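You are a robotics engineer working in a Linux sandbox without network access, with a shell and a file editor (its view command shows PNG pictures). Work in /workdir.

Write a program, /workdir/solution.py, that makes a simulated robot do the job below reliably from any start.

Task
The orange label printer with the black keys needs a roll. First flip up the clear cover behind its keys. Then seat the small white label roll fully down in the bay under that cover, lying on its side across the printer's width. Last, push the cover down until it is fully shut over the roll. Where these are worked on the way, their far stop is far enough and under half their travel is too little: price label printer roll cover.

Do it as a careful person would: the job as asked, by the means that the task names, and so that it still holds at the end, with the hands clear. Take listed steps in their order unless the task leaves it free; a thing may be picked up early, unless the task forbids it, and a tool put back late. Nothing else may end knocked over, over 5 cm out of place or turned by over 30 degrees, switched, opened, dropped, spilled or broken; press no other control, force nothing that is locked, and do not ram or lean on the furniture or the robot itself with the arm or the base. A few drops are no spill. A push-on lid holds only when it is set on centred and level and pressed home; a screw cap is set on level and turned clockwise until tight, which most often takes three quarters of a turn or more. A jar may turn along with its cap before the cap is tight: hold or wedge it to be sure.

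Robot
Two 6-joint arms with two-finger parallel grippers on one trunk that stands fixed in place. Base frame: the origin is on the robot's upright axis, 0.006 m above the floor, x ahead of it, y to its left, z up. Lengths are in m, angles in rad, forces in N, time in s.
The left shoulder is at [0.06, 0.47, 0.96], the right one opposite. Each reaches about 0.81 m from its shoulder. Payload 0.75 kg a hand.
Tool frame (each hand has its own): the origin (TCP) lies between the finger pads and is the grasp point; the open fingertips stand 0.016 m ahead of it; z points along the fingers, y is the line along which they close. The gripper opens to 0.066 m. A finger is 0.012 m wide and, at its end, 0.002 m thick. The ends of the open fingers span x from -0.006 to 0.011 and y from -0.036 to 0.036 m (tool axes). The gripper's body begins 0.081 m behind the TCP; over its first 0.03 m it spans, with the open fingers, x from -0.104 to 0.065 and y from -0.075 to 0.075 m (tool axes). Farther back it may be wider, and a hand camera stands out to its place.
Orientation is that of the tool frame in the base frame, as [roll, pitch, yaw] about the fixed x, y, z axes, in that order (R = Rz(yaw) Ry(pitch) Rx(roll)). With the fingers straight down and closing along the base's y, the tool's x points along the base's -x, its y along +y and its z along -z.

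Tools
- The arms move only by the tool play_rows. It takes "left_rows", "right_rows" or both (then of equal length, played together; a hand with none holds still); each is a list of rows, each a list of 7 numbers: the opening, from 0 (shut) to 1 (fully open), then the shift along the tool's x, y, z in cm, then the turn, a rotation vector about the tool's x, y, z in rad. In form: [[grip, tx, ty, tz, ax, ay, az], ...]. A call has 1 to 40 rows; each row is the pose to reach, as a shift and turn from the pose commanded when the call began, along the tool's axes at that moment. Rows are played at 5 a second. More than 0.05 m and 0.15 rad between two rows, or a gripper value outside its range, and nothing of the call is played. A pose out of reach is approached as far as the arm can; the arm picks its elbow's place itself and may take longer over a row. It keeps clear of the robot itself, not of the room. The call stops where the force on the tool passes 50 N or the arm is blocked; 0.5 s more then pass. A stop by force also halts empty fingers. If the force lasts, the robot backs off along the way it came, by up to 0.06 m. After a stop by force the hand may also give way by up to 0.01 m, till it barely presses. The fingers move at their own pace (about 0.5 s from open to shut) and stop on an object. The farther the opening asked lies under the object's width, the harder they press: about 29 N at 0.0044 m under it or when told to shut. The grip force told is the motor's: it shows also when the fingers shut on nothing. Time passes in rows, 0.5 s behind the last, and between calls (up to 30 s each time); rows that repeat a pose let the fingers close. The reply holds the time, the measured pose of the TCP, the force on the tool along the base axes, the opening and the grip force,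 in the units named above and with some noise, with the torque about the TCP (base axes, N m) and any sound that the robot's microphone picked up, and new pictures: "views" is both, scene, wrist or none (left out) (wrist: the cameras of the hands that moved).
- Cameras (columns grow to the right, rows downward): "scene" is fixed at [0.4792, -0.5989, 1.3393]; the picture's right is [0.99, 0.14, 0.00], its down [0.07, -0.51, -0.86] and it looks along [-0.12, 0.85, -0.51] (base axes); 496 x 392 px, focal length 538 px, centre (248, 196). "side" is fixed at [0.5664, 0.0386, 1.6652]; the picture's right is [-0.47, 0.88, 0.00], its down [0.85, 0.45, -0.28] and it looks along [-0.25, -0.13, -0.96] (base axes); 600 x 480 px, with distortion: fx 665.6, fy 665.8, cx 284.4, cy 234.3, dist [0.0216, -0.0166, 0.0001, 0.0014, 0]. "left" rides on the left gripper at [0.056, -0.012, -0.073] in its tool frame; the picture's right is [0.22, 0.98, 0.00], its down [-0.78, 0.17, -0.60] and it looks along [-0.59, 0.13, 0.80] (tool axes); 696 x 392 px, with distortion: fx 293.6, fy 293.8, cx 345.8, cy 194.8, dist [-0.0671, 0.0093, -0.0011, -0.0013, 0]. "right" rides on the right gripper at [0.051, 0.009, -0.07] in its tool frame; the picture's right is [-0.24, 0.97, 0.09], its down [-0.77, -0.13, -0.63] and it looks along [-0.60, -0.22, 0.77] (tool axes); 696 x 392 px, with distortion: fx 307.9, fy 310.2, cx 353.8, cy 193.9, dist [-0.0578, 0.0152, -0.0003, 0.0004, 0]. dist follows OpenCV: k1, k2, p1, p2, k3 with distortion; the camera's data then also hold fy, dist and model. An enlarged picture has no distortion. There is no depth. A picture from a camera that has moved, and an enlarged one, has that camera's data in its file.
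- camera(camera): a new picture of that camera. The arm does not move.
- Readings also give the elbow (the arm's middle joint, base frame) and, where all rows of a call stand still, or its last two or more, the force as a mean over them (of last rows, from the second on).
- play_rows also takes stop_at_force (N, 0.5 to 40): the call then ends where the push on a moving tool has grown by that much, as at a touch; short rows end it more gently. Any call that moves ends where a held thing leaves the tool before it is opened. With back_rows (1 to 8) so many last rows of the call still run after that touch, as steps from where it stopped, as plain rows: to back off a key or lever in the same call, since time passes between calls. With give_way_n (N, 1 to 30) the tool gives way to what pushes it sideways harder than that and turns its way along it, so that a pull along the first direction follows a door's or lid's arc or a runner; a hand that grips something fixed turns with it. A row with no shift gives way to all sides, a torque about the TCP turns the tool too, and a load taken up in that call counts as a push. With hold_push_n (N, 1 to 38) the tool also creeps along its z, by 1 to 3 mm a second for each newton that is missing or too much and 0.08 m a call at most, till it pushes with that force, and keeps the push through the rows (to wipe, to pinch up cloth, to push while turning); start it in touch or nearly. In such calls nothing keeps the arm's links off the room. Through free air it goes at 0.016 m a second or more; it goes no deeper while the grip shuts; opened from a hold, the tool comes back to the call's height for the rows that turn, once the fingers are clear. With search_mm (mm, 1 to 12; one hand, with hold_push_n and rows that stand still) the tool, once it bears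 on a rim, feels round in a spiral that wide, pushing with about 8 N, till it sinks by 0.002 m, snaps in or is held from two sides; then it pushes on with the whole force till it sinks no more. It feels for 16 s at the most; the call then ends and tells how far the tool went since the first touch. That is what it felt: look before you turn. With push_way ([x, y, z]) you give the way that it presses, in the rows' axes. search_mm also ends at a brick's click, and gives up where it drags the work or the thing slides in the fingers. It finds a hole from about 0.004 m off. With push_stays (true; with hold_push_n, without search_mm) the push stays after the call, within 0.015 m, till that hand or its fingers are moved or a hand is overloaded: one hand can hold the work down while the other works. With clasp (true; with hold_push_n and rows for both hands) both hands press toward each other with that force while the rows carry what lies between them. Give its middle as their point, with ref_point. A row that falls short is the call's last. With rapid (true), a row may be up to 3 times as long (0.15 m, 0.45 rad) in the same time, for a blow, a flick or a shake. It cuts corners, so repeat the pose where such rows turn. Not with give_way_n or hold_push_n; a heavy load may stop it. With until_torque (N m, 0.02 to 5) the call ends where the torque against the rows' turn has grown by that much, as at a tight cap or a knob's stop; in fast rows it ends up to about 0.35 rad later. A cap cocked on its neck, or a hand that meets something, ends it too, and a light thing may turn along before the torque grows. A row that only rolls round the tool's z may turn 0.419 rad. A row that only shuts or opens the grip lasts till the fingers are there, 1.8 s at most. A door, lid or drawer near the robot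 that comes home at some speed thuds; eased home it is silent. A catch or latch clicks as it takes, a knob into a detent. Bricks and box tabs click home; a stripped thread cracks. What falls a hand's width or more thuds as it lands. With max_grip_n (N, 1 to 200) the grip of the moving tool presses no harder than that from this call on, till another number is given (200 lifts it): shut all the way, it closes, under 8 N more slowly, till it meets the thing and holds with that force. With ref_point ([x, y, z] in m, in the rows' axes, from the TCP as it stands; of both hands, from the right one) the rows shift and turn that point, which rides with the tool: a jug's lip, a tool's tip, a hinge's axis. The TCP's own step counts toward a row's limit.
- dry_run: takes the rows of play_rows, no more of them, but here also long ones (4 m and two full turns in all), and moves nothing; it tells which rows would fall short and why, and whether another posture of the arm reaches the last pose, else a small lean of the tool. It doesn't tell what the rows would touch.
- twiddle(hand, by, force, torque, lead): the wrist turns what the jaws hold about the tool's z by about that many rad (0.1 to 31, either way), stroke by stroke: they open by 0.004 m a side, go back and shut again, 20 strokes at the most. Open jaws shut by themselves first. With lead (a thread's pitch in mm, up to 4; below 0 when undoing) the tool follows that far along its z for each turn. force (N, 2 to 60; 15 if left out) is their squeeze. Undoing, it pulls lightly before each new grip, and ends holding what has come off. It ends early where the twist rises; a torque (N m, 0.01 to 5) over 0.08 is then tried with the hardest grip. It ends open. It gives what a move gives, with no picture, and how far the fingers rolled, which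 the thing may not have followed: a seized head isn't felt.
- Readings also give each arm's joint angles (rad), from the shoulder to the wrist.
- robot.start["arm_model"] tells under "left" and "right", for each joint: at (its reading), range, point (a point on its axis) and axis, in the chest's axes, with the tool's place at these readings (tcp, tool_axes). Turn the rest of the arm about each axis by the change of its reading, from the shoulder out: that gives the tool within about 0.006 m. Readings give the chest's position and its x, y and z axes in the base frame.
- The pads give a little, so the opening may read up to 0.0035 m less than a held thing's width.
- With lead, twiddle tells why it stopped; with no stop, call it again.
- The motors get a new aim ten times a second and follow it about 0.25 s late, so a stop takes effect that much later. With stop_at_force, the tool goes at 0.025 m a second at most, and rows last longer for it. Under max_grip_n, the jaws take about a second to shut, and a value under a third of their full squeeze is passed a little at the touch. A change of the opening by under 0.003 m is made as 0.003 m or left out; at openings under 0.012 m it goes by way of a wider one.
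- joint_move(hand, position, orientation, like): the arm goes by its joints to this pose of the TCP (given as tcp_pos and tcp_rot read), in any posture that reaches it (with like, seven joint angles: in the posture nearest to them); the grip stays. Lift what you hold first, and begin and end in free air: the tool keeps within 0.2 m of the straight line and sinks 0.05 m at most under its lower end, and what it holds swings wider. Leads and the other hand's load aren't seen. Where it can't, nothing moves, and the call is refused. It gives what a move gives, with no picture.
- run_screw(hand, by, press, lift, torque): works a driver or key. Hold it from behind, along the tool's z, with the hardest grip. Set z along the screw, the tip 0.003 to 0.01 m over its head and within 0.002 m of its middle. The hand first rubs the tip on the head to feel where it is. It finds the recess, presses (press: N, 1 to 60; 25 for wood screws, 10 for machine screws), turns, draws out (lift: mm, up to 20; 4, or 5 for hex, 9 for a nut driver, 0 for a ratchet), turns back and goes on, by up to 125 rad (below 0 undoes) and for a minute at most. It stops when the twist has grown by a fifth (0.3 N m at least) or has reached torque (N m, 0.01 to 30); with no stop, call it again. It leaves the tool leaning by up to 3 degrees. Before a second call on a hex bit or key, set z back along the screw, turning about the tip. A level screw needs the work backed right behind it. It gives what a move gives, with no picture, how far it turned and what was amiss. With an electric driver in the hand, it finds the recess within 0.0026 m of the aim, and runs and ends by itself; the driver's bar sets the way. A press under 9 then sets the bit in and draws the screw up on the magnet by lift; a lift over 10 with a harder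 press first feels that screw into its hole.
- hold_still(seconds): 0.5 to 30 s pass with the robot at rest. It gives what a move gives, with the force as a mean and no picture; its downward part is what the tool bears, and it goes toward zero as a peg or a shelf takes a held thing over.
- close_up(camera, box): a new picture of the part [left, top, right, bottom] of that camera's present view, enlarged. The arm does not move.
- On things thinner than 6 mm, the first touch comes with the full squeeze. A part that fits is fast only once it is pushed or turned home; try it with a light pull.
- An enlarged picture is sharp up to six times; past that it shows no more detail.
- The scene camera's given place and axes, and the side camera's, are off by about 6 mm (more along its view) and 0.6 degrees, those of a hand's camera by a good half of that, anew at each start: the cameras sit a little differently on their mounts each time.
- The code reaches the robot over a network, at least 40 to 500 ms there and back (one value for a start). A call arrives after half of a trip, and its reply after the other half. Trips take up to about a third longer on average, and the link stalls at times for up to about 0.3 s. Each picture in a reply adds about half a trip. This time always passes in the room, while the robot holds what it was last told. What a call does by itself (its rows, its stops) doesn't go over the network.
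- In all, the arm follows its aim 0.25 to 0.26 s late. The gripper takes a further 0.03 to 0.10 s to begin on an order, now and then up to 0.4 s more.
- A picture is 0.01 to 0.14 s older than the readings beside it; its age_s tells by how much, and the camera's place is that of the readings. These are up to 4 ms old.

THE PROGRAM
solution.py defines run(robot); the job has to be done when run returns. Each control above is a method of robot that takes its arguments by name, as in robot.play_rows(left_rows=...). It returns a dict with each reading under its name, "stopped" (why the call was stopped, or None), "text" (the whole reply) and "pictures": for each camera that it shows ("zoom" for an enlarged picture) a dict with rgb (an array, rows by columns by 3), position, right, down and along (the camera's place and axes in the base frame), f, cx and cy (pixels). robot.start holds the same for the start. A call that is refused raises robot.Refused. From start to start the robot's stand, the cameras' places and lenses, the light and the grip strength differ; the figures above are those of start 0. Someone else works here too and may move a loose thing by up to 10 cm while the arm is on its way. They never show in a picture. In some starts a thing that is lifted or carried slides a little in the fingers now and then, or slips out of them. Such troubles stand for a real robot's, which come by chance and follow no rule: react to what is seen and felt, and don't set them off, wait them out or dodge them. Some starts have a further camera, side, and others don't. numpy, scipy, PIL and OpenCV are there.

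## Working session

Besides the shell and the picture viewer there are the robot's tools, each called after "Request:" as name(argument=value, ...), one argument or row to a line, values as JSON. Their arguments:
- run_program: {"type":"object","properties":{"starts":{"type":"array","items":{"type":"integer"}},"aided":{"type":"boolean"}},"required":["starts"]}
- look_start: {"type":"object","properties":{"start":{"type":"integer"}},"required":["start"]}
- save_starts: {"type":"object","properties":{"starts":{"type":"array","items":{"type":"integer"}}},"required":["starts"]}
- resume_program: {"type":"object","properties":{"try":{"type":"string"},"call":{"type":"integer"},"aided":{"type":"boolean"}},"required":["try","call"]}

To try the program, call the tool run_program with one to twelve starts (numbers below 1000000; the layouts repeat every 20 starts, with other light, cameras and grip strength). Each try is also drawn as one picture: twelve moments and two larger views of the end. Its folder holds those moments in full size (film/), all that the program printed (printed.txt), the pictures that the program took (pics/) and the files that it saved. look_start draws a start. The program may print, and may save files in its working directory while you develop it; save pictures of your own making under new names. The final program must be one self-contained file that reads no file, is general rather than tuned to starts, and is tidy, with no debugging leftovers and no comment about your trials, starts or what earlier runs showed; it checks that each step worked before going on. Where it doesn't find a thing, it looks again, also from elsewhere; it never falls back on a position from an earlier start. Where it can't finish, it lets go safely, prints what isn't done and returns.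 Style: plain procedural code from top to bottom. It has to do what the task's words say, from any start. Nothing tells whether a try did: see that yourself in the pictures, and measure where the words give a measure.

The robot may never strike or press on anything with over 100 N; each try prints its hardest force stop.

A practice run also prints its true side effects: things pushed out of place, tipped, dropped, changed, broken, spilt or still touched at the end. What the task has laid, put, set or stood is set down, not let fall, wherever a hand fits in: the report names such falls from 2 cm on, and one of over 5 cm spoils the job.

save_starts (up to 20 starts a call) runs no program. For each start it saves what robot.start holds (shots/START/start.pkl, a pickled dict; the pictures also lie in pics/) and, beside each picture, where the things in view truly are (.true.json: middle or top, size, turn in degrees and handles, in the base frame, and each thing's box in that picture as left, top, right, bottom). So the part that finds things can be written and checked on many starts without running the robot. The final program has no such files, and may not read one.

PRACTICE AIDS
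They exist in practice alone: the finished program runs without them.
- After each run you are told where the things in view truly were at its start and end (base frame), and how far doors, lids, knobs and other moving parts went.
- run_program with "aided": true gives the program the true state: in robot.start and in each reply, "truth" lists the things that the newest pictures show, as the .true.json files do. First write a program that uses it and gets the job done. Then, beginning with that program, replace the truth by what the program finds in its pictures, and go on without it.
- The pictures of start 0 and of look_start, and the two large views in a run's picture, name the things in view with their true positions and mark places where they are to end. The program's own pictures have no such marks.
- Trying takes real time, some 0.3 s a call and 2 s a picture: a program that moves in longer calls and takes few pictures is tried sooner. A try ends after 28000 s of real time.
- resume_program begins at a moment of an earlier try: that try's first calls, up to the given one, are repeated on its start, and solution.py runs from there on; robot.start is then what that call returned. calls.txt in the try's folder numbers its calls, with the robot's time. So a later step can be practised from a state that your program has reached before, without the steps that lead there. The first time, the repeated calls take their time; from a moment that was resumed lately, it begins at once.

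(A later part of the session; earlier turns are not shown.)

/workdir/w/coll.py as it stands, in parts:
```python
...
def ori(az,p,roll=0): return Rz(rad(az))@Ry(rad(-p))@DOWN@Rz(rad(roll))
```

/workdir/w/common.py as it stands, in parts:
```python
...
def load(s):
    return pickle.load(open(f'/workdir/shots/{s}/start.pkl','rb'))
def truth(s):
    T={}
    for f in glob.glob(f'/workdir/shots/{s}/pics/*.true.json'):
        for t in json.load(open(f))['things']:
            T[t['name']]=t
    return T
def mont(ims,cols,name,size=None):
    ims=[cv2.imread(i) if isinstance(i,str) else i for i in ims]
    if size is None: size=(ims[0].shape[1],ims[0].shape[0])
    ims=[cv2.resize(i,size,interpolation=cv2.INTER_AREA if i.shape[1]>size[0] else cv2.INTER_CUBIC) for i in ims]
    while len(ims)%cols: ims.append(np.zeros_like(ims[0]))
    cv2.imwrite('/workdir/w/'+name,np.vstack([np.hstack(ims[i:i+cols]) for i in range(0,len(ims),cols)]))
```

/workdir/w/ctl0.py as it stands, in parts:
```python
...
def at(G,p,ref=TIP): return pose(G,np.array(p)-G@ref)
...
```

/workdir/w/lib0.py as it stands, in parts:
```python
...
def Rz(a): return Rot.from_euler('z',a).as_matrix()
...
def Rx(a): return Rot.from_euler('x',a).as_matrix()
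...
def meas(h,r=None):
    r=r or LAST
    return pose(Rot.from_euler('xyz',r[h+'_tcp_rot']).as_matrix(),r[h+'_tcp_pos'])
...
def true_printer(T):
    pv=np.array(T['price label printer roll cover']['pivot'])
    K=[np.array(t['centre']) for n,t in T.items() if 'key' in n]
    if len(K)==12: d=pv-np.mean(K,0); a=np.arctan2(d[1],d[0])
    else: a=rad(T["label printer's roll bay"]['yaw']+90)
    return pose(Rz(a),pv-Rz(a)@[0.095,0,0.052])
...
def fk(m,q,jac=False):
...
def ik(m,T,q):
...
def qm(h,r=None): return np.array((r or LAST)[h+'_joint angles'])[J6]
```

```bash
cd /workdir && cat w/coll.py w/common.py
```

```text
from ctl0 import *
from scipy.spatial import cKDTree
def box(x,y,z,s=0.005):
    g=[np.linspace(a,b,max(2,int(abs(b-a)/s)+2)) for a,b in(x,y,z)];V=np.stack(np.meshgrid(*g,indexing='ij'),-1)
    m=np.ones(V.shape[:3],bool);m[1:-1,1:-1,1:-1]=False;return V[m]
def hand(op,side):
    o=[box((-.036,.028),(-.075,.075),(-.105,-.081)),box((-.032,.028),(-.03,.03),(-.23,-.1)),box((-.113,-.06),(-.024,.024),(-.143,-.105)),box((-.102,-.06),(-.024,.024),(-.105,-.088)),box((-.06,-.03),(-.012,.012),(-.135,-.105)),box((.03,.067),(side*.002,side*.028),(-.09,-.067))]
    for z in np.arange(.0175,-.081,-.003):
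        t=min(1,(.0175-z)/.0575)
        for s in(-1,1): o.append(box((-.0024-.026*t,.0064+.021*t),(s*op/2,s*(op/2+.002+.026*t)),(z,z),.003))
    return np.vstack(o)
def top(X):
    u,v=X[:,0],np.abs(X[:,1]);h=np.minimum(.05,.0467+.235*u)+0.003*((u<-.015)&(v<.047))
    return np.where((np.abs(u)<.095)&(v<.06),h,0)
def cover_pts(a):
    X=np.vstack([box((.024,.094),(-.05,.05),(.079,.082),.003),box((.024,.027),(-.05,.05),(.051,.082),.003)]+[box((.024,.094),(s*.047,s*.05),(.051,.082),.003) for s in(-1,1)]+[box((.013,.024),(-.015,.015),(.077,.082),.003)])
    return (X-[.0943,0,.052])@Ry(rad(a)).T+[.0943,0,.052]
def ori(az,p,roll=0): return Rz(rad(az))@Ry(rad(-p))@DOWN@Rz(rad(roll))
import pickle, json, glob, numpy as np, cv2
def load(s):
    return pickle.load(open(f'/workdir/shots/{s}/start.pkl','rb'))
def truth(s):
    T={}
    for f in glob.glob(f'/workdir/shots/{s}/pics/*.true.json'):
        for t in json.load(open(f))['things']:
            T[t['name']]=t
    return T
def mont(ims,cols,name,size=None):
    ims=[cv2.imread(i) if isinstance(i,str) else i for i in ims]
    if size is None: size=(ims[0].shape[1],ims[0].shape[0])
    ims=[cv2.resize(i,size,interpolation=cv2.INTER_AREA if i.shape[1]>size[0] else cv2.INTER_CUBIC) for i in ims]
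    while len(ims)%cols: ims.append(np.zeros_like(ims[0]))
    cv2.imwrite('/workdir/w/'+name,np.vstack([np.hstack(ims[i:i+cols]) for i in range(0,len(ims),cols)]))
```

```bash
cd /workdir && ls runs/008_start15 runs/008_start15/film runs/008_start15/pics | head -80; cat runs/008_start15/out.txt; python -c "
import sys;sys.path.insert(0,'w')
from common import *
mont(['start0/pics/000_scene.png','start0/pics/000_side.png','start0/pics/000_left.png','start0/pics/000_right.png'],2,'a.png',(696,480))"
```

```text
runs/008_start15:
calls.txt
film
film.png
log.pkl
out.txt
pics
printed.txt
solution.py

runs/008_start15/film:
00_0s.png
01_12s.png
02_26s.png
03_36s.png
04_40s.png
05_44s.png
06_46s.png
07_50s.png
08_54s.png
09_58s.png
10_65s.png
11_74s.png

runs/008_start15/pics:
000_left.json
000_left.png
000_right.json
000_right.png
000_scene.json
000_scene.png
000_side.json
000_side.png
003_right.json
003_right.png
004_right.json
004_right.png
006_right.json
006_right.png
007_right.json
007_right.png
010_right.json
010_right.png
011_left.json
011_left.png
013_left.json
013_left.png
014_left.json
014_left.png
026_left.json
026_left.png
027_scene.json
027_scene.png
028_scene.json
028_scene.png
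029_scene.json
029_scene.png
030_scene.json
030_scene.png
031_scene.json
031_scene.png
032_scene.json
032_scene.png
033_scene.json
033_scene.png
034_scene.json
034_scene.png
035_scene.json
035_scene.png
036_scene.json
036_scene.png
037_scene.json
037_scene.png
038_scene.json
038_scene.png
039_scene.json
039_scene.png
041_scene.json
041_scene.png
046_zoom.json
  see 279 292 [ 1.7 -2.1 -1.3] [ 1.4  0.6 -3.8] tcp in printer [-0.1005 -0.0406  0.1801]
 r t 5.9 err [0.4 1.6 0.8] +++--+ [  5  -4  10 -12  -5  14] F [1. 3. 7.] op 0.0481 0.1 
  see 205 228 [-0.9  2.1 -0.4] [0.7 0.4 0.3] tcp in printer [-0.069  -0.0003  0.125 ]
 r t 7.9 err [ 0.   1.  -2.3] ---++- [ -5 -45 -12   3   2  -7] F [ 0.  1. -9.] op 0.0481 0.1 
  see 161 167 [-0.   1.6 -0.1] [ 0.1 -0.1  0.2] tcp in printer [-0.0589 -0.0018  0.1422]
 r t 10.1 err [ 1.6 -1.3  0.3] -+---+ [ -1  -3 -14  -8  -4   3] F [ -9. -16.   2.] op 0.0481 0.2 
  see 117 134 [0.3 0.8 0.9] [-0.   0.2 -0.2] tcp in printer [-0.0133 -0.0036  0.1037]
 r t 12.5 err [-3.3  2.6 -2.1] -+-+-- [ -7  -7 -12  -8  -2   1] F [-12. -14.   2.] op 0.0478 0.0 
go r t 14.5 err mm [-3.8 -3.3 -8.5] deg [-1.   0.8 -0. ] F [-10.1, -14.6, 1.9] op 0.0299 32.7  []
  see 95 121 [1.1 0.3 0.7] [-0.3 -0.1  0.7] tcp in printer [ 0.0061 -0.0018  0.0876]
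 l t 19.4 err [ 1.3  0.3 -0.5] -+-++- [ -5  -3 -14   5  11  -2] F [-11.   5.   2.] op 0.0 23.5 
  see 286 323 [  1.1 -11.   21.6] [-3.7  1.4 -2.2] tcp in printer [-0.0114  0.1753  0.1406]
 l t 21.9 err [ 1.6 -0.7  0.2] ++-+-- [  3  -4  -7  17   1 -17] F [-9.  8.  3.] op 0.0 23.3 
  see 260 301 [ 7.7  2.3 -1.8] [-0.5 -0.2  0.3] tcp in printer [-0.0067  0.0993  0.1039]
 l t 23.7 err [-0.8 -0.2 -0.9] ++-+-- [  2  -4  -7  25   1 -20] F [-9.  9.  5.] op 0.0 23.6 
  see 242 329 [ 3.2  1.6 -0.9] [-0.  -0.1  0.2] tcp in printer [-0.0051  0.0712  0.076 ]
 l t 26.1 err [-0.1  0.1 -0.4] ++-+-+ [  1  -4 -12   6   1  -1] F [-8. 10.  6.] op 0.0 23.0 
press3 l t 27.1 err mm [-1.8 -0.5 -6.5] deg [ 0.2  0.6 -0.2] F [4.5, -3.1, 2.4] op 0.0 23.6  []
      [  0.   7.   5.  -9. -10.  -0.] [ 0. -0.  1.  2. -0. -9.] [-0.19, 0.13, -0.32]
press6 l t 28.1 err mm [-2.1 -3.2  0.7] deg [-0.7  0.6 -0.4] F [5.2, -4.4, 6.7] op 0.0 23.3  []
      [  0.  15.   9. -18. -19.  -0.] [ 2. -1.  1. -3. -2. -5.] [-0.16, 0.08, -0.29]
press9 l t 29.2 err mm [-2.7 -6.3  8.2] deg [-1.3  0.2 -0.5] F [2.2, -3.5, 10.1] op 0.0 24.4  []
      [  0.  22.  14. -28. -29.  -0.] [  6.  -4.   2. -10. -11.  -3.] [-0.32, 0.2, -0.27]
press12 l t 30.2 err mm [-1.6 -8.4 15.8] deg [-2.3 -0.4 -0.5] F [3.7, -5.1, 14.1] op 0.0 23.8  []
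      [  0.  29.  18. -37. -39.  -0.] [  7.  -6.   5.  -5. -17. -15.] [-0.21, 0.13, -0.37]
press15 l t 31.1 err mm [ -1.2 -10.3  22.8] deg [-3.  -0.4 -0.7] F [1.6, -4.7, 16.8] op 0.0 23.4  []
      [  0.  37.  23. -46. -48.  -0.] [  6.  -7.   5. -19. -18.  -7.] [-0.32, 0.19, -0.32]
press18 l t 32.2 err mm [ -0.4 -13.2  30. ] deg [-3.4 -0.9 -0.5] F [3.4, -7.0, 20.3] op 0.0 23.8  []
      [  0.  44.  27. -55. -58.  -0.] [ 10. -11.   5. -27. -34.  -2.] [-0.31, 0.17, -0.27]
press21 l t 33.2 err mm [ -1.  -16.5  36.7] deg [-4.2 -1.1 -0.6] F [2.8, -6.3, 24.0] op 0.0 24.3  []
      [  0.  52.  32. -65. -68.  -0.] [ 14. -12.   7. -30. -39.  -1.] [-0.34, 0.24, -0.39]
press24 l t 34.1 err mm [ -2.2 -19.7  43.5] deg [-4.9 -1.2 -1.1] F [-0.8, -4.9, 27.4] op 0.0 23.8  []
      [  0.  59.  36. -74. -77.  -1.] [ 17. -14.   7. -43. -40.   5.] [-0.37, 0.23, -0.37]
  see 201 332 [ 0.9  1.3 -3.1] [ 0.5  0.2 -0.2] tcp in printer [-0.0053  0.0418  0.0619]
tab in tool [-0.0044  0.0003  0.0133]
open4 r t 36.2 err [-2.2  0.3 -5. ] +-+-0+ [  2 -50   6 -14   2  -9] F [13. 24. -8.] op 0.0299 32.7 
   true (0.0, [0.484, -0.052, 0.846]) [-0.1, -5.5, 27.5]
open8 r t 38.1 err [-4.6  0.6 -9.8] ----+- [-10 -57 -16 -24   8 -14] F [ -3.  -5. -18.] op 0.0299 32.9 
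   true (0.1, [0.484, -0.052, 0.846]) [-0.3, -5.4, 27.1]
open12 r t 40.3 err [-3.5  0.9 -5.4] ----+- [-11 -50 -17 -12   6 -26] F [-2. -1. -9.] op 0.0299 32.8 
   true (7.3, [0.484, -0.052, 0.846]) [-0.4, -5.8, 27.5]
open16 r t 42.0 err [-4.   1.  -4.7] ----+- [-12 -47 -19 -12   6 -29] F [ -2.   3. -10.] op 0.0299 32.9 
   true (11.7, [0.484, -0.052, 0.846]) [-0.4, -5.4, 27.2]
open20 r t 43.8 err [-3.   1.5 -2.5] ----+- [-10 -46 -13 -18   4 -24] F [-4. -1. -8.] op 0.0299 32.7 
   true (17.2, [0.484, -0.052, 0.846]) [0.3, -4.9, 27.1]
open25 r t 46.1 err [ 2.9 -3.9  5.1] ----+- [  1 -33 -13 -10  -7  -7] F [-2. -1.  0.] op 0.0 25.8 stopped in row 4 (right hand): the held thing left the tool; the commanded pose is now the measured one stopped in row 4 (right hand): the held thing left the tool; the commanded pose is now the measured one
   true (31.9, [0.484, -0.052, 0.846]) [3.0, -1.6, 0.0]
open30 r t 47.8 err [1.1 0.1 6.1] 0+---- [  1   4 -10  -6  -6  -2] F [ -7. -12.  -1.] op 0.0 25.4 
   true (35.2, [0.484, -0.052, 0.846]) [0.9, -3.3, 0.3]
open40 r t 49.6 err [ 2.1 -0.1  7. ] -+---0 [ -1   6 -10 -11   1  10] F [ -8. -11.  -2.] op 0.0 25.8 
   true (45.3, [0.484, -0.052, 0.846]) [2.2, -1.7, 0.0]
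open50 r t 51.5 err [ 3.1  1.  12.6] -+---+ [-1 13 -6 -8  1 10] F [ -9. -15.   1.] op 0.0 25.6 
   true (55.4, [0.484, -0.052, 0.846]) [2.4, -2.0, 0.6]
open60 r t 53.6 err [ 2.7  1.8 14.7] -+---+ [-3 15 -4 -8  1  7] F [-11. -15.   2.] op 0.0 25.6 
   true (62.9, [0.484, -0.052, 0.846]) [2.4, -1.7, 0.5]
open70 r t 56.0 err [ 1.6  0.9 19.4] -+---+ [ -3  27 -12  -3   3   5] F [-8. -9.  5.] op 0.0 25.8 
   true (68.2, [0.484, -0.052, 0.846]) [2.5, -1.7, 0.7]
open80 r t 58.5 err [ 1.9 -0.3 16.1] -+---+ [ -2  22 -13  -6   0   4] F [-11. -14.   4.] op 0.0 26.1 
   true (69.0, [0.484, -0.052, 0.846]) [1.5, -2.8, -0.6]
open90 r t 60.9 err [ 2.   1.6 15.3] -+---+ [-5 15 -6 -2 -3 -2] F [-12. -15.   3.] op 0.0 25.9 
   true (69.2, [0.484, -0.052, 0.846]) [2.8, -1.7, 0.9]
go r t 62.6 err mm [-1.8  0.7  6.6] deg [ 0.5 -0.3 -0.1] F [-11.0, -15.1, 3.4] op 0.0398 0.0  []
 r t 64.6 err [-1.5 -0.4  7.9] +-+++- [  4 -22  -5   9  12 -13] F [11. 17. -4.] op 0.04 0.0 
   true (68.5, [0.484, -0.052, 0.846])
go l t 65.8 err mm [-0.2  0.  -0.1] deg [0.1 0.1 0.1] F [-1.8, 0.4, -0.1] op 0.0 23.5  []
 l t 67.8 err [ 0.3 -0.3  9.7] --+-++ [ -3 -21   9  15   3 -12] F [ 10. -11.  -7.] op 0.0 23.6 
   true (68.5, [0.484, -0.052, 0.846])
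```

View /workdir/w/a.png

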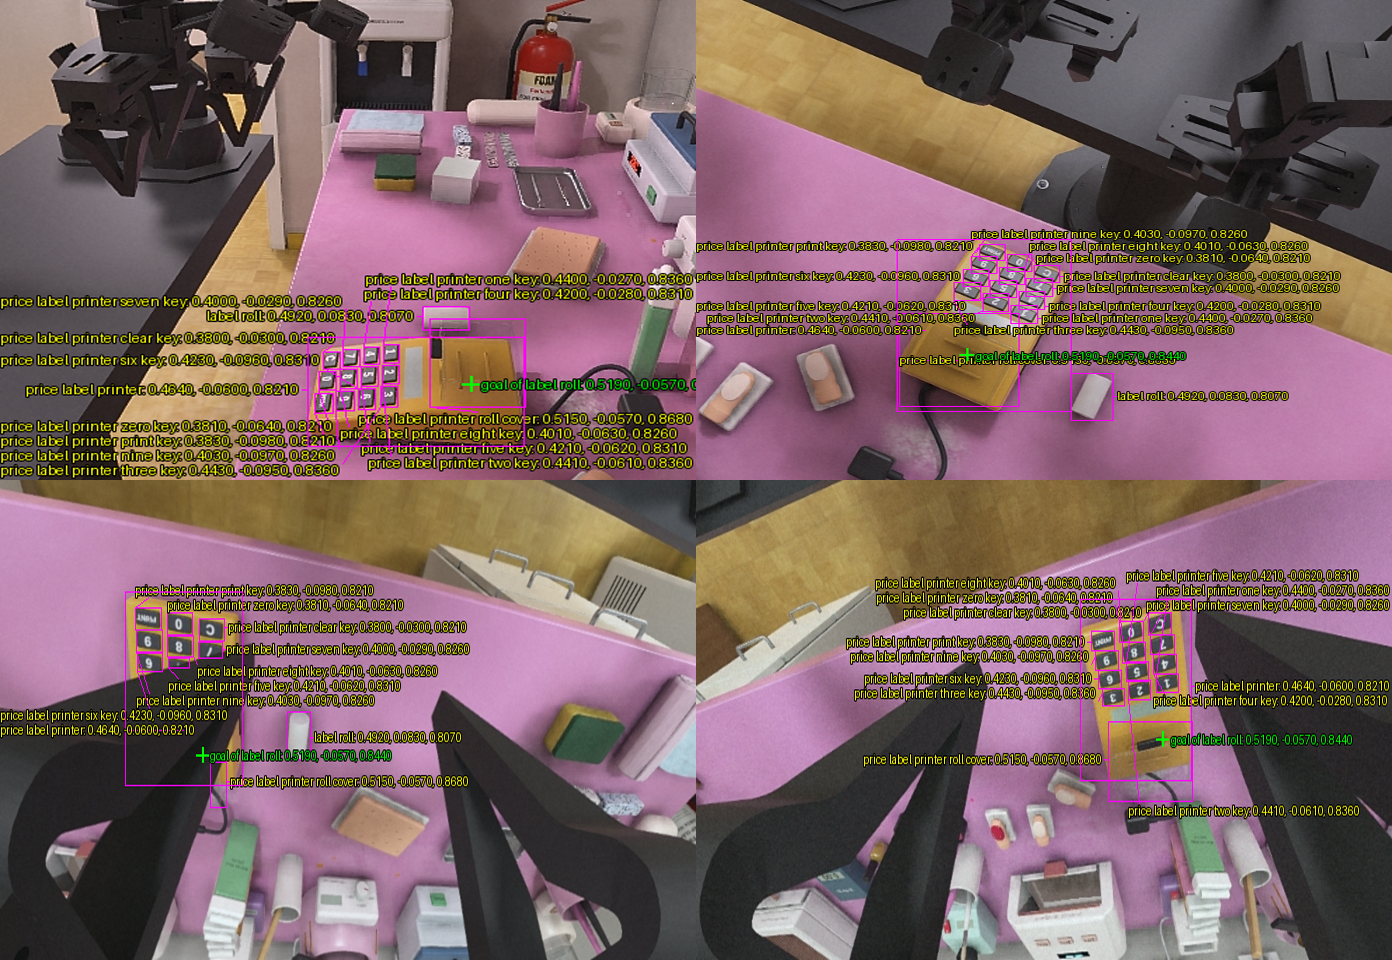

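```bash
cd /workdir && python -c "
import sys;sys.path.insert(0,'w')
from common import *
mont([load(s)['pictures']['scene']['rgb'][:,:,::-1].copy() for s in range(20)],5,'a.png',(396,313))
mont(['runs/008_start15/pics/%s.png'%n for n in ['003_right','004_right','006_right','007_right','010_right','011_left','013_left','014_left','026_left']],3,'b.png',(660,372))"
```

```text
(no output)
```

View /workdir/w/a.png

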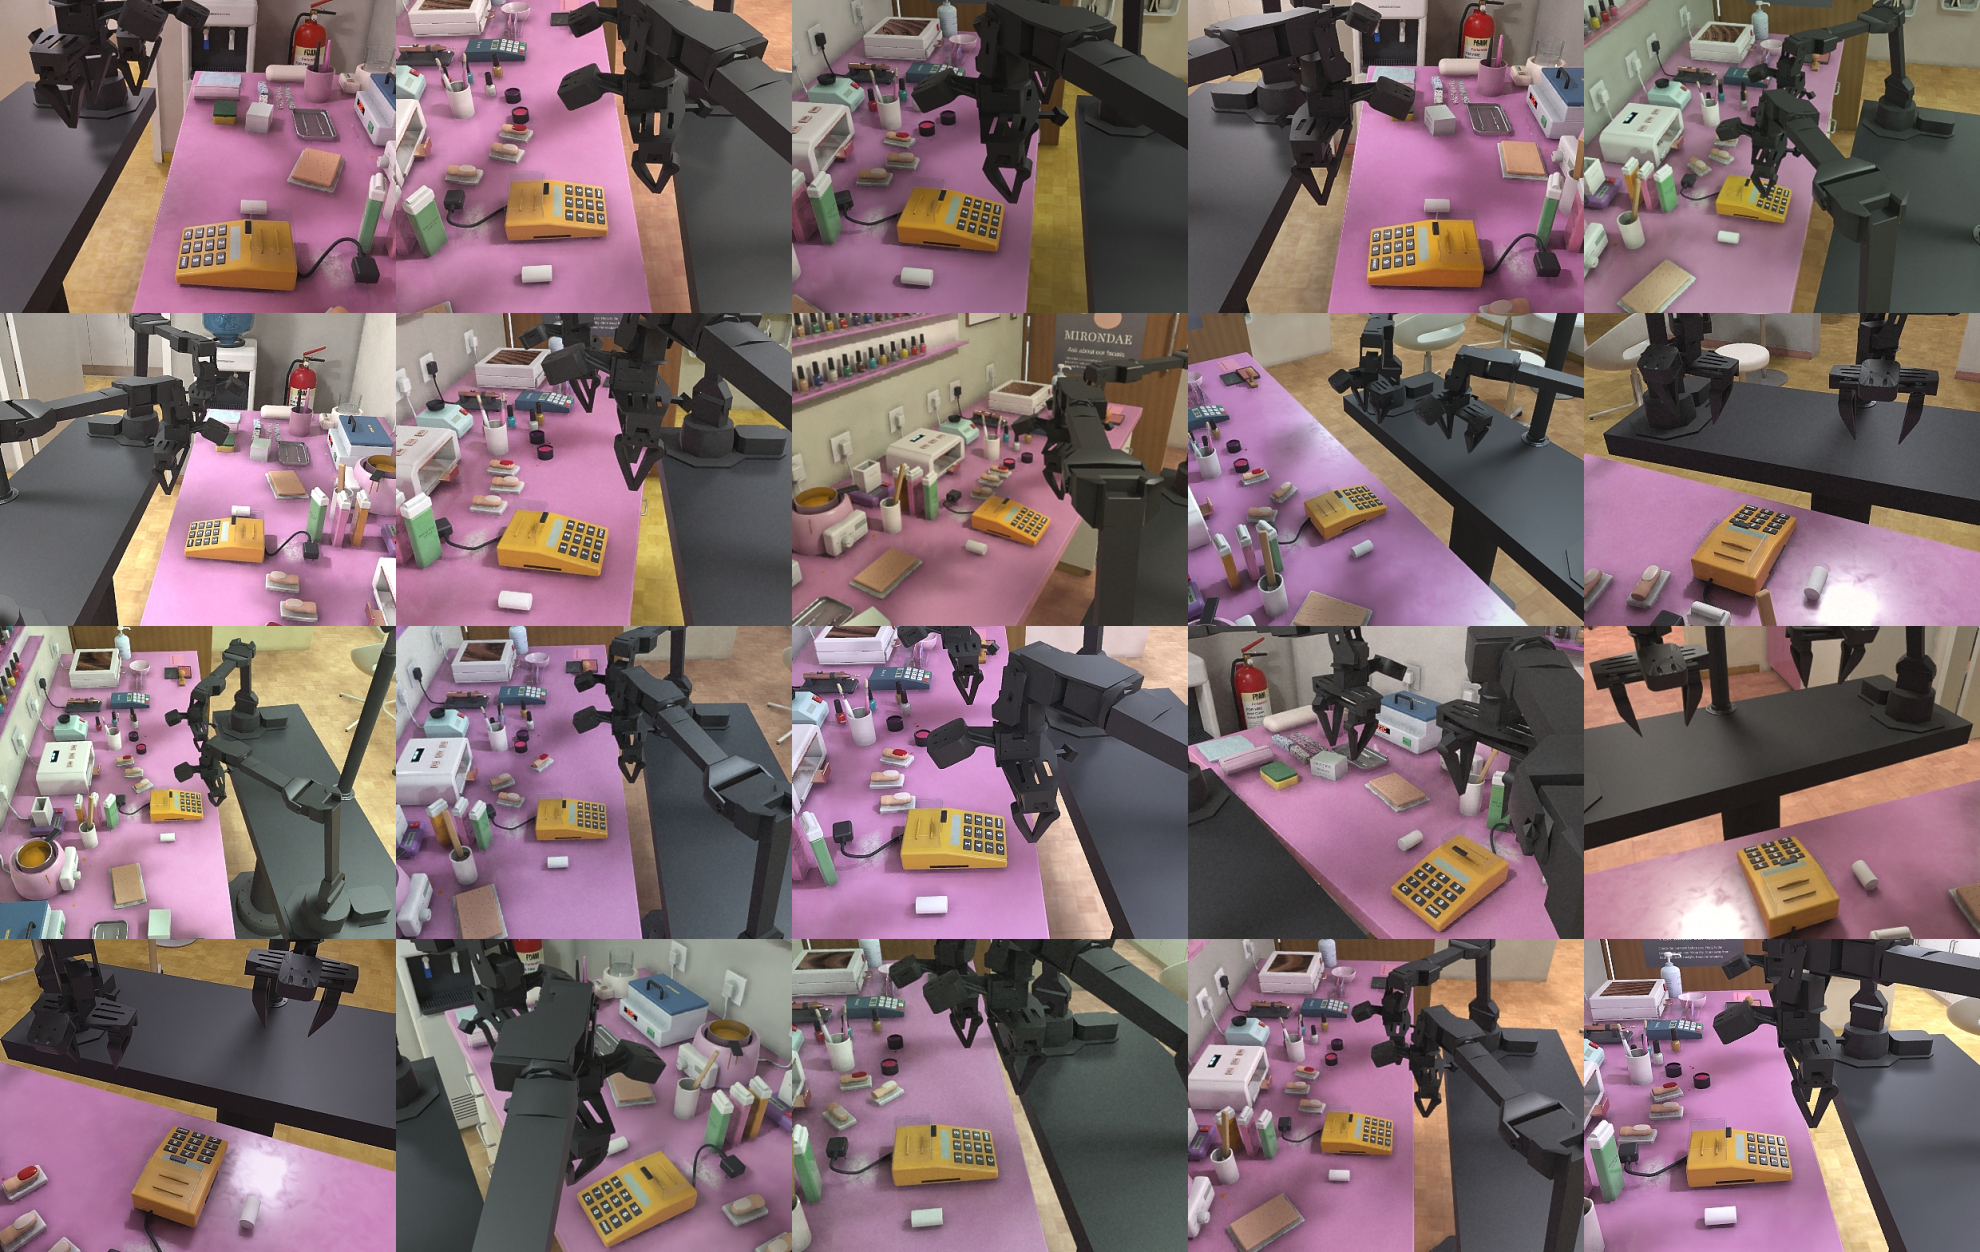

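View /workdir/w/b.png

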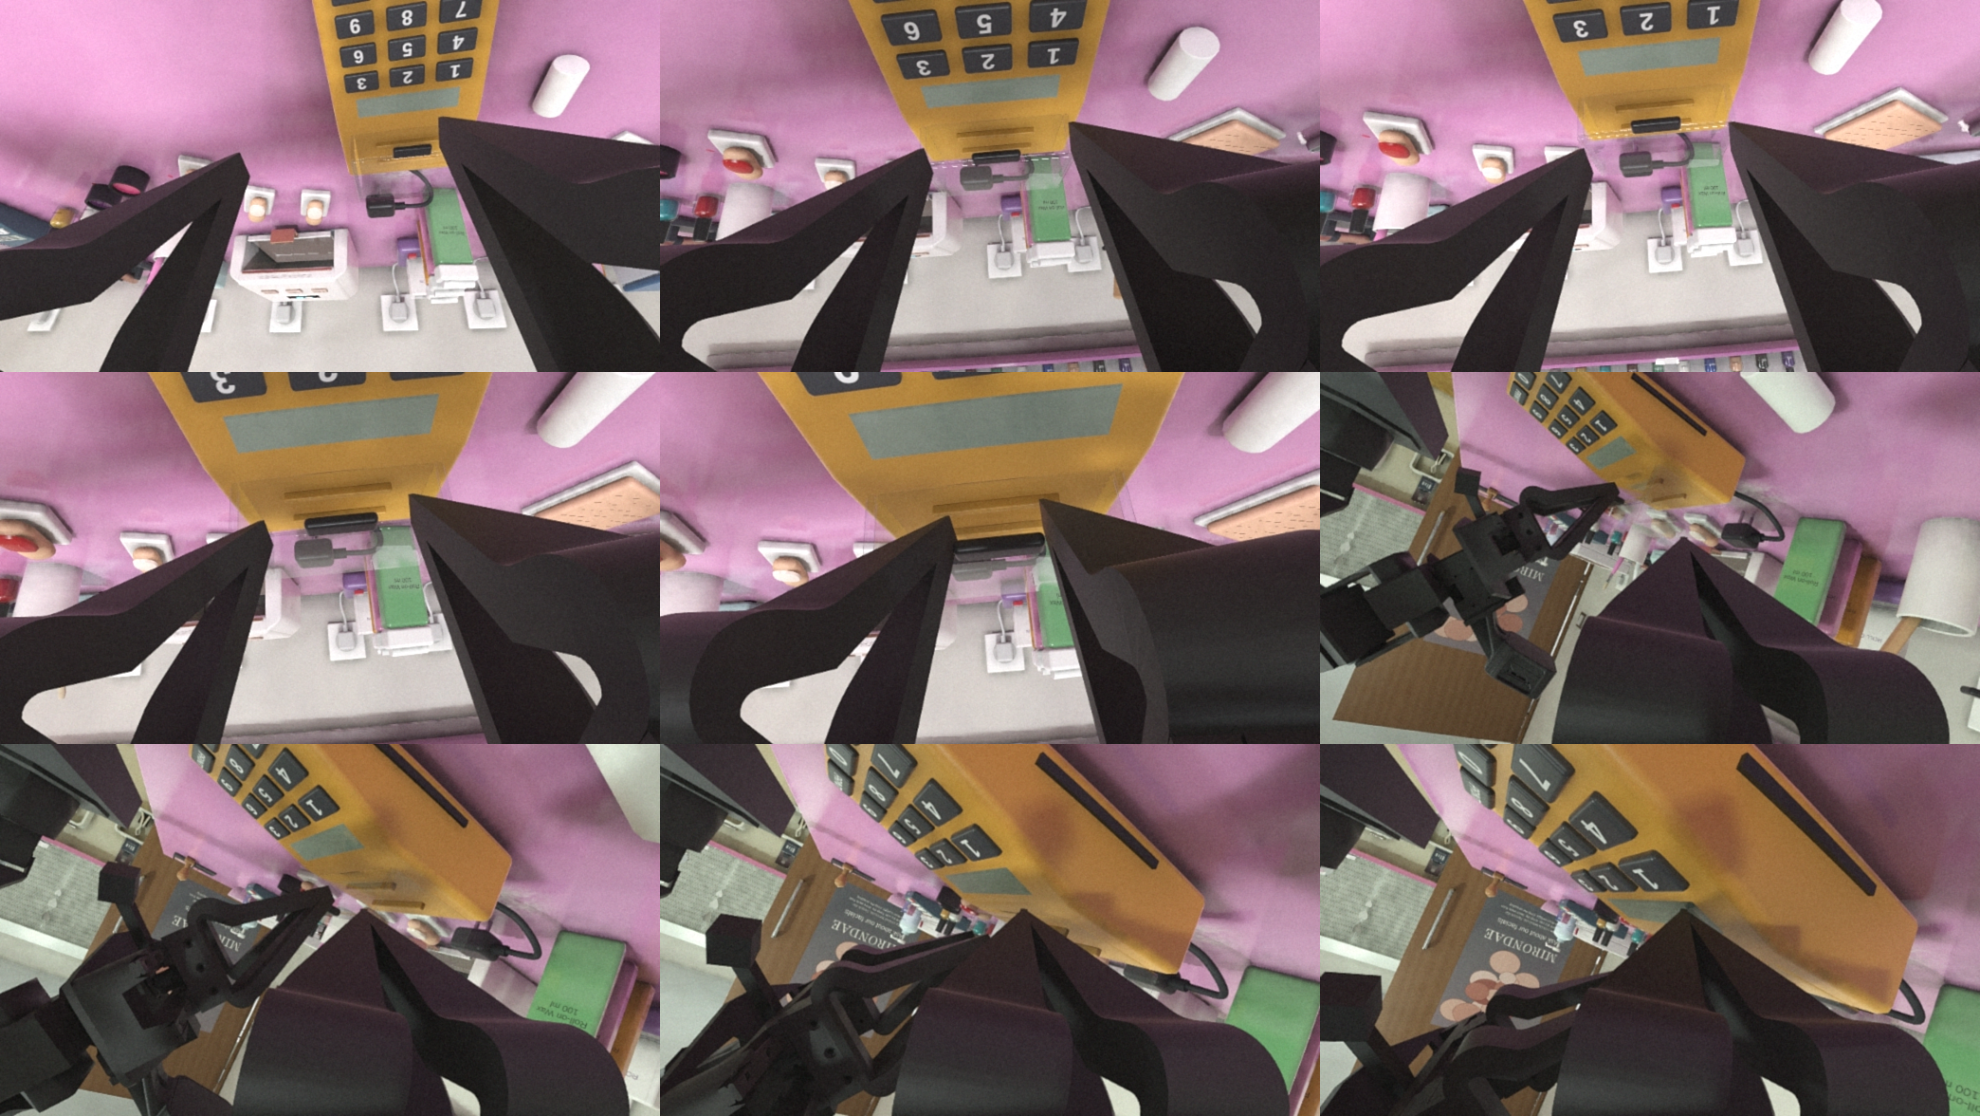

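```bash
cd /workdir/w && cat > t8.py <<'E'
from ctl0 import *
import sys
L=pickle.load(open('../runs/%s/log.pkl'%sys.argv[1],'rb'));S=L[0][1]
print(S['arm_model']['left']['range'],S['arm_model']['left']['point'],S['arm_model']['right']['range'])
for h in('right','left'):
    m=S['arm_model'][h];D=[]
    for tag,r in L:
        if r.get('hand')==h and not r['stopped']:
            q=ik(m,meas(h,r),qm(h,r));c=ik(m,r['cmd'],q);T,J=fk(m,q,True)
            tau=-J.T@np.r_[r[h+'_wrist_force'],r[h+'_wrist_torque']]
            print(h[0],tag.ljust(14),np.round((c-q)*1000).astype(int),np.round(tau,2),np.round((c-q-tau/np.array([240,240,240,30,30,30]))*1000).astype(int),np.round(q,2))
E
python t8.py 008_start15; python t8.py 006_start12 | head -30
```

```text
[[-3.05433, 3.05433], [-1.81514, 1.22173], [0.0, 0.0], [0.03491, 3.10669], [-3.05433, 3.05433], [-1.8326, 2.19911], [-3.05433, 3.05433]] [[0.06, 0.47, -0.0481], [0.06, 0.47, 0.0], [0.06, 0.47, 0.0], [0.128, 0.352, 0.2739], [0.2256, 0.1829, 0.3173], [0.2743, 0.0984, 0.339], [0.2736, 0.0995, 0.2343]] [[-3.05433, 3.05433], [-1.81514, 1.22173], [0.0, 0.0], [0.03491, 3.10669], [-3.05433, 3.05433], [-1.8326, 2.19911], [-3.05433, 3.05433]]
r follow         [  5  -4  10 -12  -5  14] [ 0.02  3.28  3.01  0.8   0.2  -0.05] [  5 -18  -2 -38 -12  15] [ 1.25  0.38  1.69 -0.81  0.92  1.64]
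r follow         [ -5 -45 -12   3   2  -7] [-0.43 -4.5  -2.7  -0.96  0.3   0.03] [ -3 -26  -1  35  -8  -8] [ 1.23  0.35  1.67 -0.78  0.93  1.58]
r follow         [ -1  -3 -14  -8  -4   3] [ 1.48 -0.51 -5.21 -1.09 -3.29 -0.08] [ -7  -1   7  29 105   6] [ 1.13  0.45  1.65 -0.83  0.81  1.59]
r follow         [ -7  -7 -12  -8  -2   1] [-0.11 -0.64 -5.32 -1.12 -3.08  0.02] [ -7  -4  10  29 101   1] [ 1.09  0.51  1.61 -0.82  0.77  1.55]
r follow open4   [  2 -50   6 -14   2  -9] [-2.13 -2.41  5.59  0.33  4.14 -0.42] [  11  -40  -17  -25 -136    5] [ 1.09  0.51  1.62 -0.85  0.77  1.57]
r follow open8   [-10 -57 -16 -24   8 -14] [ 0.23 -9.78 -7.5  -2.16 -0.63 -0.22] [-11 -16  15  48  29  -7] [ 1.09  0.51  1.62 -0.84  0.77  1.57]
r follow open12  [-11 -50 -17 -12   6 -26] [-0.52 -4.51 -3.21 -1.55  0.19 -0.45] [ -9 -31  -4  40   0 -11] [ 1.08  0.5   1.62 -0.87  0.77  1.59]
r follow open16  [-12 -47 -19 -12   6 -29] [-1.6  -5.24 -2.84 -1.67  0.61 -0.47] [ -5 -25  -7  44 -14 -14] [ 1.08  0.49  1.61 -0.88  0.78  1.59]
r follow open20  [-10 -46 -13 -18   4 -24] [-1.22 -4.11 -3.15 -1.58  0.12 -0.41] [ -5 -28   0  35   0 -11] [ 1.08  0.48  1.6  -0.88  0.78  1.59]
r follow open30  [  1   4 -10  -6  -6  -2] [ 1.81 -1.38 -4.59 -1.04 -2.72 -0.13] [-7 10  9 28 84  2] [ 1.06  0.47  1.59 -0.92  0.79  1.56]
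r follow open40  [ -1   6 -10 -11   1  10] [ 0.99 -1.49 -4.27 -1.19 -1.94 -0.2 ] [-5 12  8 29 65 16] [ 1.04  0.47  1.57 -0.94  0.78  1.55]
r follow open50  [-1 13 -6 -8  1 10] [ 2.02  0.14 -4.28 -0.94 -2.81 -0.08] [-9 12 12 24 95 13] [ 1.02  0.47  1.55 -0.98  0.77  1.56]
r follow open60  [-3 15 -4 -8  1  7] [ 1.86  0.8  -4.11 -0.95 -3.04 -0.11] [-10  11  13  23 102  11] [ 1.    0.48  1.53 -1.02  0.76  1.58]
r follow open70  [ -3  27 -12  -4   3   5] [ 0.59  2.46 -1.28 -0.32 -1.89 -0.07] [-6 17 -7  7 66  8] [ 0.98  0.49  1.52 -1.06  0.74  1.6 ]
r follow open80  [ -2  22 -13  -6   0   4] [ 1.72  1.72 -3.11 -0.73 -2.83 -0.1 ] [-9 15  0 18 95  7] [ 0.96  0.51  1.5  -1.11  0.73  1.63]
r follow open90  [-5 15 -6 -2 -3 -2] [ 2.18  1.07 -3.75 -0.87 -2.98 -0.07] [-14  11  10  28  96   1] [ 0.95  0.55  1.48 -1.17  0.71  1.67]
r follow         [  4 -22  -5   9  12 -13] [-2.67 -2.18  3.47  0.72  3.42  0.06] [  15  -13  -19  -15 -102  -15] [ 1.01  0.4   1.57 -1.1   0.79  1.6 ]
l follow         [ -5  -3 -14   5  11  -2] [-1.82  0.74 -2.81  0.82 -1.37  0.07] [  2  -6  -2 -22  57  -5] [ 0.54  0.21  2.02  1.38  0.71 -1.58]
l follow         [  3  -4  -7  17   1 -17] [-1.16  0.77 -2.76  0.82 -1.4   0.03] [  8  -7   5 -10  48 -18] [ 0.66  0.44  1.84  1.55  0.68 -1.66]
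l follow         [  2  -4  -7  25   1 -20] [-1.35  1.79 -2.1   0.7  -1.7   0.09] [  7 -12   2   2  57 -23] [ 0.71  0.55  1.76  1.63  0.65 -1.73]
l follow         [  1  -4 -12   6   1  -1] [-0.91  2.31 -1.7   0.59 -1.58  0.12] [  5 -14  -5 -13  54  -5] [ 0.76  0.63  1.67  1.68  0.61 -1.71]
l follow         [ -3 -21   9  15   3 -12] [ 1.18 -2.91  1.97 -0.67  2.01 -0.12] [ -8  -9   0  37 -65  -9] [ 0.7   0.5   1.75  1.58  0.66 -1.66]
[[-3.05433, 3.05433], [-1.81514, 1.22173], [0.0, 0.0], [0.03491, 3.10669], [-3.05433, 3.05433], [-1.8326, 2.19911], [-3.05433, 3.05433]] [[0.06, 0.47, -0.0481], [0.06, 0.47, 0.0], [0.06, 0.47, 0.0], [0.159, 0.3402, 0.2586], [0.2798, 0.1817, 0.2758], [0.3402, 0.1024, 0.2843], [0.339, 0.1034, 0.1796]] [[-3.05433, 3.05433], [-1.81514, 1.22173], [0.0, 0.0], [0.03491, 3.10669], [-3.05433, 3.05433], [-1.8326, 2.19911], [-3.05433, 3.05433]]
r follow         [ 3 -6  5  1 -6  9] [0.23 3.   2.32 0.22 0.4  0.05] [  2 -18  -5  -6 -20   7] [0.85 0.66 1.   0.   1.49 0.95]
r follow         [  2 -43   1   0   0  -3] [-0.03  1.33  5.78 -0.03  4.58 -0.01] [   2  -49  -24    1 -153   -2] [ 0.85  0.67  1.   -0.01  1.48  0.17]
r follow         [ -1 -46 -10  -1  -1  -2] [ 0.23 -2.65 -0.18  0.2   1.18 -0.05] [ -2 -35  -9  -8 -40   0] [ 0.85  0.66  0.99  0.    1.49 -0.62]
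r follow         [  1 -49  -2   2   2  -5] [ 0.28  0.07  5.2  -0.03  4.86 -0.07] [   0  -49  -24    3 -160   -3] [ 0.85  0.66  1.   -0.    1.48 -1.4 ]
r follow         [ -4 -50  -7   2  -1  -4] [-0.56 -2.94 -0.89 -0.31  0.92 -0.05] [ -2 -38  -4  12 -32  -2] [ 0.85  0.66  0.99 -0.    1.49 -2.19]
r follow         [  0 -45  -7  -1   2   7] [-0.18 -1.61  0.92  0.02  1.77  0.05] [  1 -39 -11  -1 -57   5] [0.85 0.66 1.   0.   1.48 1.74]
r follow         [  2  -6 -12   0   3   2] [ 0.01 -2.01 -6.43  0.14 -4.87  0.05] [  2   2  14  -5 166   0] [0.85 0.66 1.   0.   1.48 2.53]
```

```bash
cd /workdir/w && cat > t9.py <<'E'
from coll import *
from common import *
PS=[true_printer(truth(s)) for s in range(20)];S=load(0)
for s,P in enumerate(PS): print(s,P[:3,3],round(np.degrees(np.arctan2(P[1,0],P[0,0])),1),end=' | ')
print()
def ev(h,G,p,name):
    m=S['arm_model'][h];o=[]
    sh=np.array(m['point'][1])+[0,0,.96]
    for P in PS:
        T=P@at(G,p);q=ik(m,T,qm(h,S));W=T[:3,3]-0.1997*T[:3,2]
        o.append(np.r_[np.linalg.norm(W-sh),q])
    o=np.array(o);print(name.ljust(22),np.round(o.min(0),3),np.round(o.max(0),3))
for az in(25,40,55):
    for p in(35,45,55): ev('right',ori(az,p),[.136,0,.122],f'close {az} {p}')
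for az in(10,25):
    for p in(45,55): ev('right',ori(az,p),[.104,0,.105],f'open {az} {p}')
for az in(25,40):
    for p in(25,35,45): ev('right',ori(az,p),[.03,0,.082],f'press {az} {p}')
ev('right',ori(45,25),[-.07,-.16,.2],'rest r');ev('left',ori(-45,25),[-.07,.16,.2],'rest l')
ev('left',ori(-80,56,-20),[0,.03,.05],'hold')
ev('left',ori(0,40),[.04,.141,.005],'pick')
for p in (35,40,45):
  for t in(20,25,30): ev('left',Rz(rad(-90))@Rx(rad(t))@ori(0,p),[.058,0,.06],f'place {p} {t}')
E
python t9.py
```

```text
0 [ 0.4641 -0.0598  0.794 ] 2.9 | 1 [ 0.4245 -0.0417  0.804 ] 5.9 | 2 [ 0.437 -0.014  0.805] 0.0 | 3 [ 0.4674 -0.0129  0.79  ] 5.4 | 4 [0.4082 0.0012 0.793 ] 4.1 | 5 [ 0.4271 -0.0518  0.791 ] 2.9 | 6 [ 0.4066 -0.1034  0.797 ] -6.4 | 7 [ 0.4762 -0.0707  0.795 ] 4.1 | 8 [ 0.462  -0.0596  0.8   ] 0.4 | 9 [ 0.4252 -0.0986  0.808 ] -3.8 | 10 [ 0.4215 -0.0453  0.8   ] -5.9 | 11 [0.399 0.004 0.801] 1.8 | 12 [ 0.4295 -0.0739  0.805 ] -6.1 | 13 [ 0.3811 -0.0748  0.796 ] 2.9 | 14 [ 0.4494 -0.1137  0.792 ] -5.0 | 15 [ 0.3871 -0.0497  0.794 ] -2.0 | 16 [ 0.437  -0.0172  0.793 ] 1.4 | 17 [ 0.3781 -0.0602  0.804 ] -2.9 | 18 [ 0.433  -0.0341  0.792 ] 0.7 | 19 [ 0.419  -0.0202  0.804 ] 1.4 | 
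close 25 35            [ 0.5    0.636  0.502  0.041 -0.35   0.69   0.199] [ 0.612  0.858  1.236  1.396 -0.114  1.268  0.613]
close 25 45            [ 0.468  0.653  0.449  0.792 -0.668  0.431  0.306] [ 0.579  0.879  0.895  1.573 -0.221  0.7    0.913]
close 25 55            [ 0.44   0.669  0.431  1.054 -1.344  0.272  0.643] [ 0.551  0.898  0.808  1.714 -0.549  0.445  1.585]
close 40 35            [ 0.493  0.573  0.48   0.232 -0.098  0.619 -0.202] [0.61  0.802 1.141 1.435 0.115 1.161 0.167]
close 40 45            [ 0.459  0.571  0.422  0.821 -0.206  0.32  -0.31 ] [0.577 0.806 0.88  1.619 0.223 0.662 0.273]
close 40 55            [ 0.429  0.569  0.4    1.079 -1.235  0.049 -0.719] [0.548 0.809 0.795 1.766 0.697 0.322 1.27 ]
close 55 35            [ 0.497  0.512  0.491  0.287  0.168  0.659 -0.558] [ 0.618  0.744  1.117  1.416  0.314  1.178 -0.291]
close 55 45            [ 0.463  0.49   0.435  0.7    0.341  0.401 -0.844] [ 0.587  0.731  0.942  1.596  0.619  0.807 -0.462]
close 55 55            [ 0.434  0.471  0.415  0.978  0.749  0.224 -1.553] [ 0.56   0.718  0.848  1.74   1.378  0.536 -0.896]
open 10 45             [ 0.467  0.774  0.482  0.904 -0.912  0.628  0.901] [ 0.568  0.987  0.866  1.579 -0.601  0.832  1.407]
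open 10 55             [ 0.445  0.806  0.484  1.104 -1.339  0.506  1.284] [ 0.544  1.021  0.813  1.688 -0.988  0.757  1.804]
open 25 45             [ 0.444  0.7    0.415  1.047 -0.837  0.382  0.442] [ 0.552  0.926  0.791  1.693 -0.33   0.59   1.126]
open 25 55             [ 0.417  0.719  0.409  1.245 -1.582  0.213  0.963] [ 0.524  0.948  0.74   1.82  -0.825  0.457  1.832]
press 25 25            [ 0.459  0.767  0.415  0.982 -0.32   0.728  0.338] [ 0.56   0.984  0.789  1.62  -0.148  0.962  0.75 ]
press 25 35            [ 0.427  0.789  0.365  1.236 -0.621  0.51   0.491] [ 0.526  1.017  0.687  1.774 -0.303  0.707  1.029]
press 25 45            [ 0.398  0.807  0.346  1.425 -1.137  0.323  0.894] [ 0.495  1.049  0.632  1.904 -0.673  0.547  1.552]
press 40 25            [ 0.45   0.718  0.39   1.016 -0.165  0.666 -0.057] [0.556 0.941 0.771 1.662 0.025 0.919 0.361]
press 40 35            [ 0.415  0.723  0.33   1.274 -0.364  0.387 -0.085] [0.52  0.956 0.666 1.83  0.054 0.591 0.56 ]
press 40 45            [ 0.382  0.72   0.304  1.468 -1.082  0.13  -0.194] [0.487 0.97  0.609 1.974 0.162 0.306 1.255]
rest r                 [ 0.341  0.509 -0.343  1.741 -0.067  0.884 -0.426] [0.434 0.858 0.06  2.144 0.18  0.938 0.155]
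rest l                 [ 0.396  0.819 -0.116  1.391 -0.174  0.897 -0.061] [0.501 1.078 0.309 1.91  0.026 1.017 0.413]
hold                   [ 0.4    0.665  0.501  1.19   1.224  0.392 -1.905] [ 0.532  0.882  0.874  1.897  1.846  0.629 -1.249]
pick                   [ 0.405  0.87   0.514  1.202 -1.111  0.596  1.388] [ 0.531  1.084  0.869  1.873 -0.803  0.798  1.893]
place 35 20            [ 0.483  0.743  0.59   0.181  0.174  0.404 -1.245] [ 0.611  0.935  1.284  1.493  0.445  1.028 -0.821]
place 35 25            [ 0.472  0.764  0.573  0.456  0.031  0.298 -1.271] [ 0.601  0.958  1.156  1.548  0.411  0.822 -0.725]
place 35 30            [ 0.463  0.784  0.56   0.647 -0.181  0.197 -1.287] [ 0.591  0.981  1.072  1.599  0.379  0.653 -0.56 ]
place 40 20            [ 0.473  0.719  0.584  0.392  0.388  0.351 -1.516] [ 0.603  0.913  1.196  1.546  0.759  0.874 -1.051]
place 40 25            [ 0.463  0.738  0.568  0.613  0.292  0.247 -1.609] [ 0.593  0.934  1.095  1.597  0.806  0.697 -0.992]
place 40 30            [ 0.454  0.756  0.558  0.746  0.095  0.142 -1.777] [ 0.583  0.956  1.039  1.644  0.928  0.557 -0.843]
place 45 20            [ 0.465  0.694  0.586  0.56   0.562  0.332 -1.871] [ 0.596  0.89   1.132  1.589  1.11   0.757 -1.263]
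place 45 25            [ 0.455  0.711  0.573  0.705  0.578  0.236 -2.075] [ 0.586  0.91   1.068  1.636  1.277  0.622 -1.342]
place 45 30            [ 0.447  0.728  0.564  0.813  0.597  0.139 -2.435] [ 0.577  0.93   1.024  1.679  1.595  0.5   -1.406]
```

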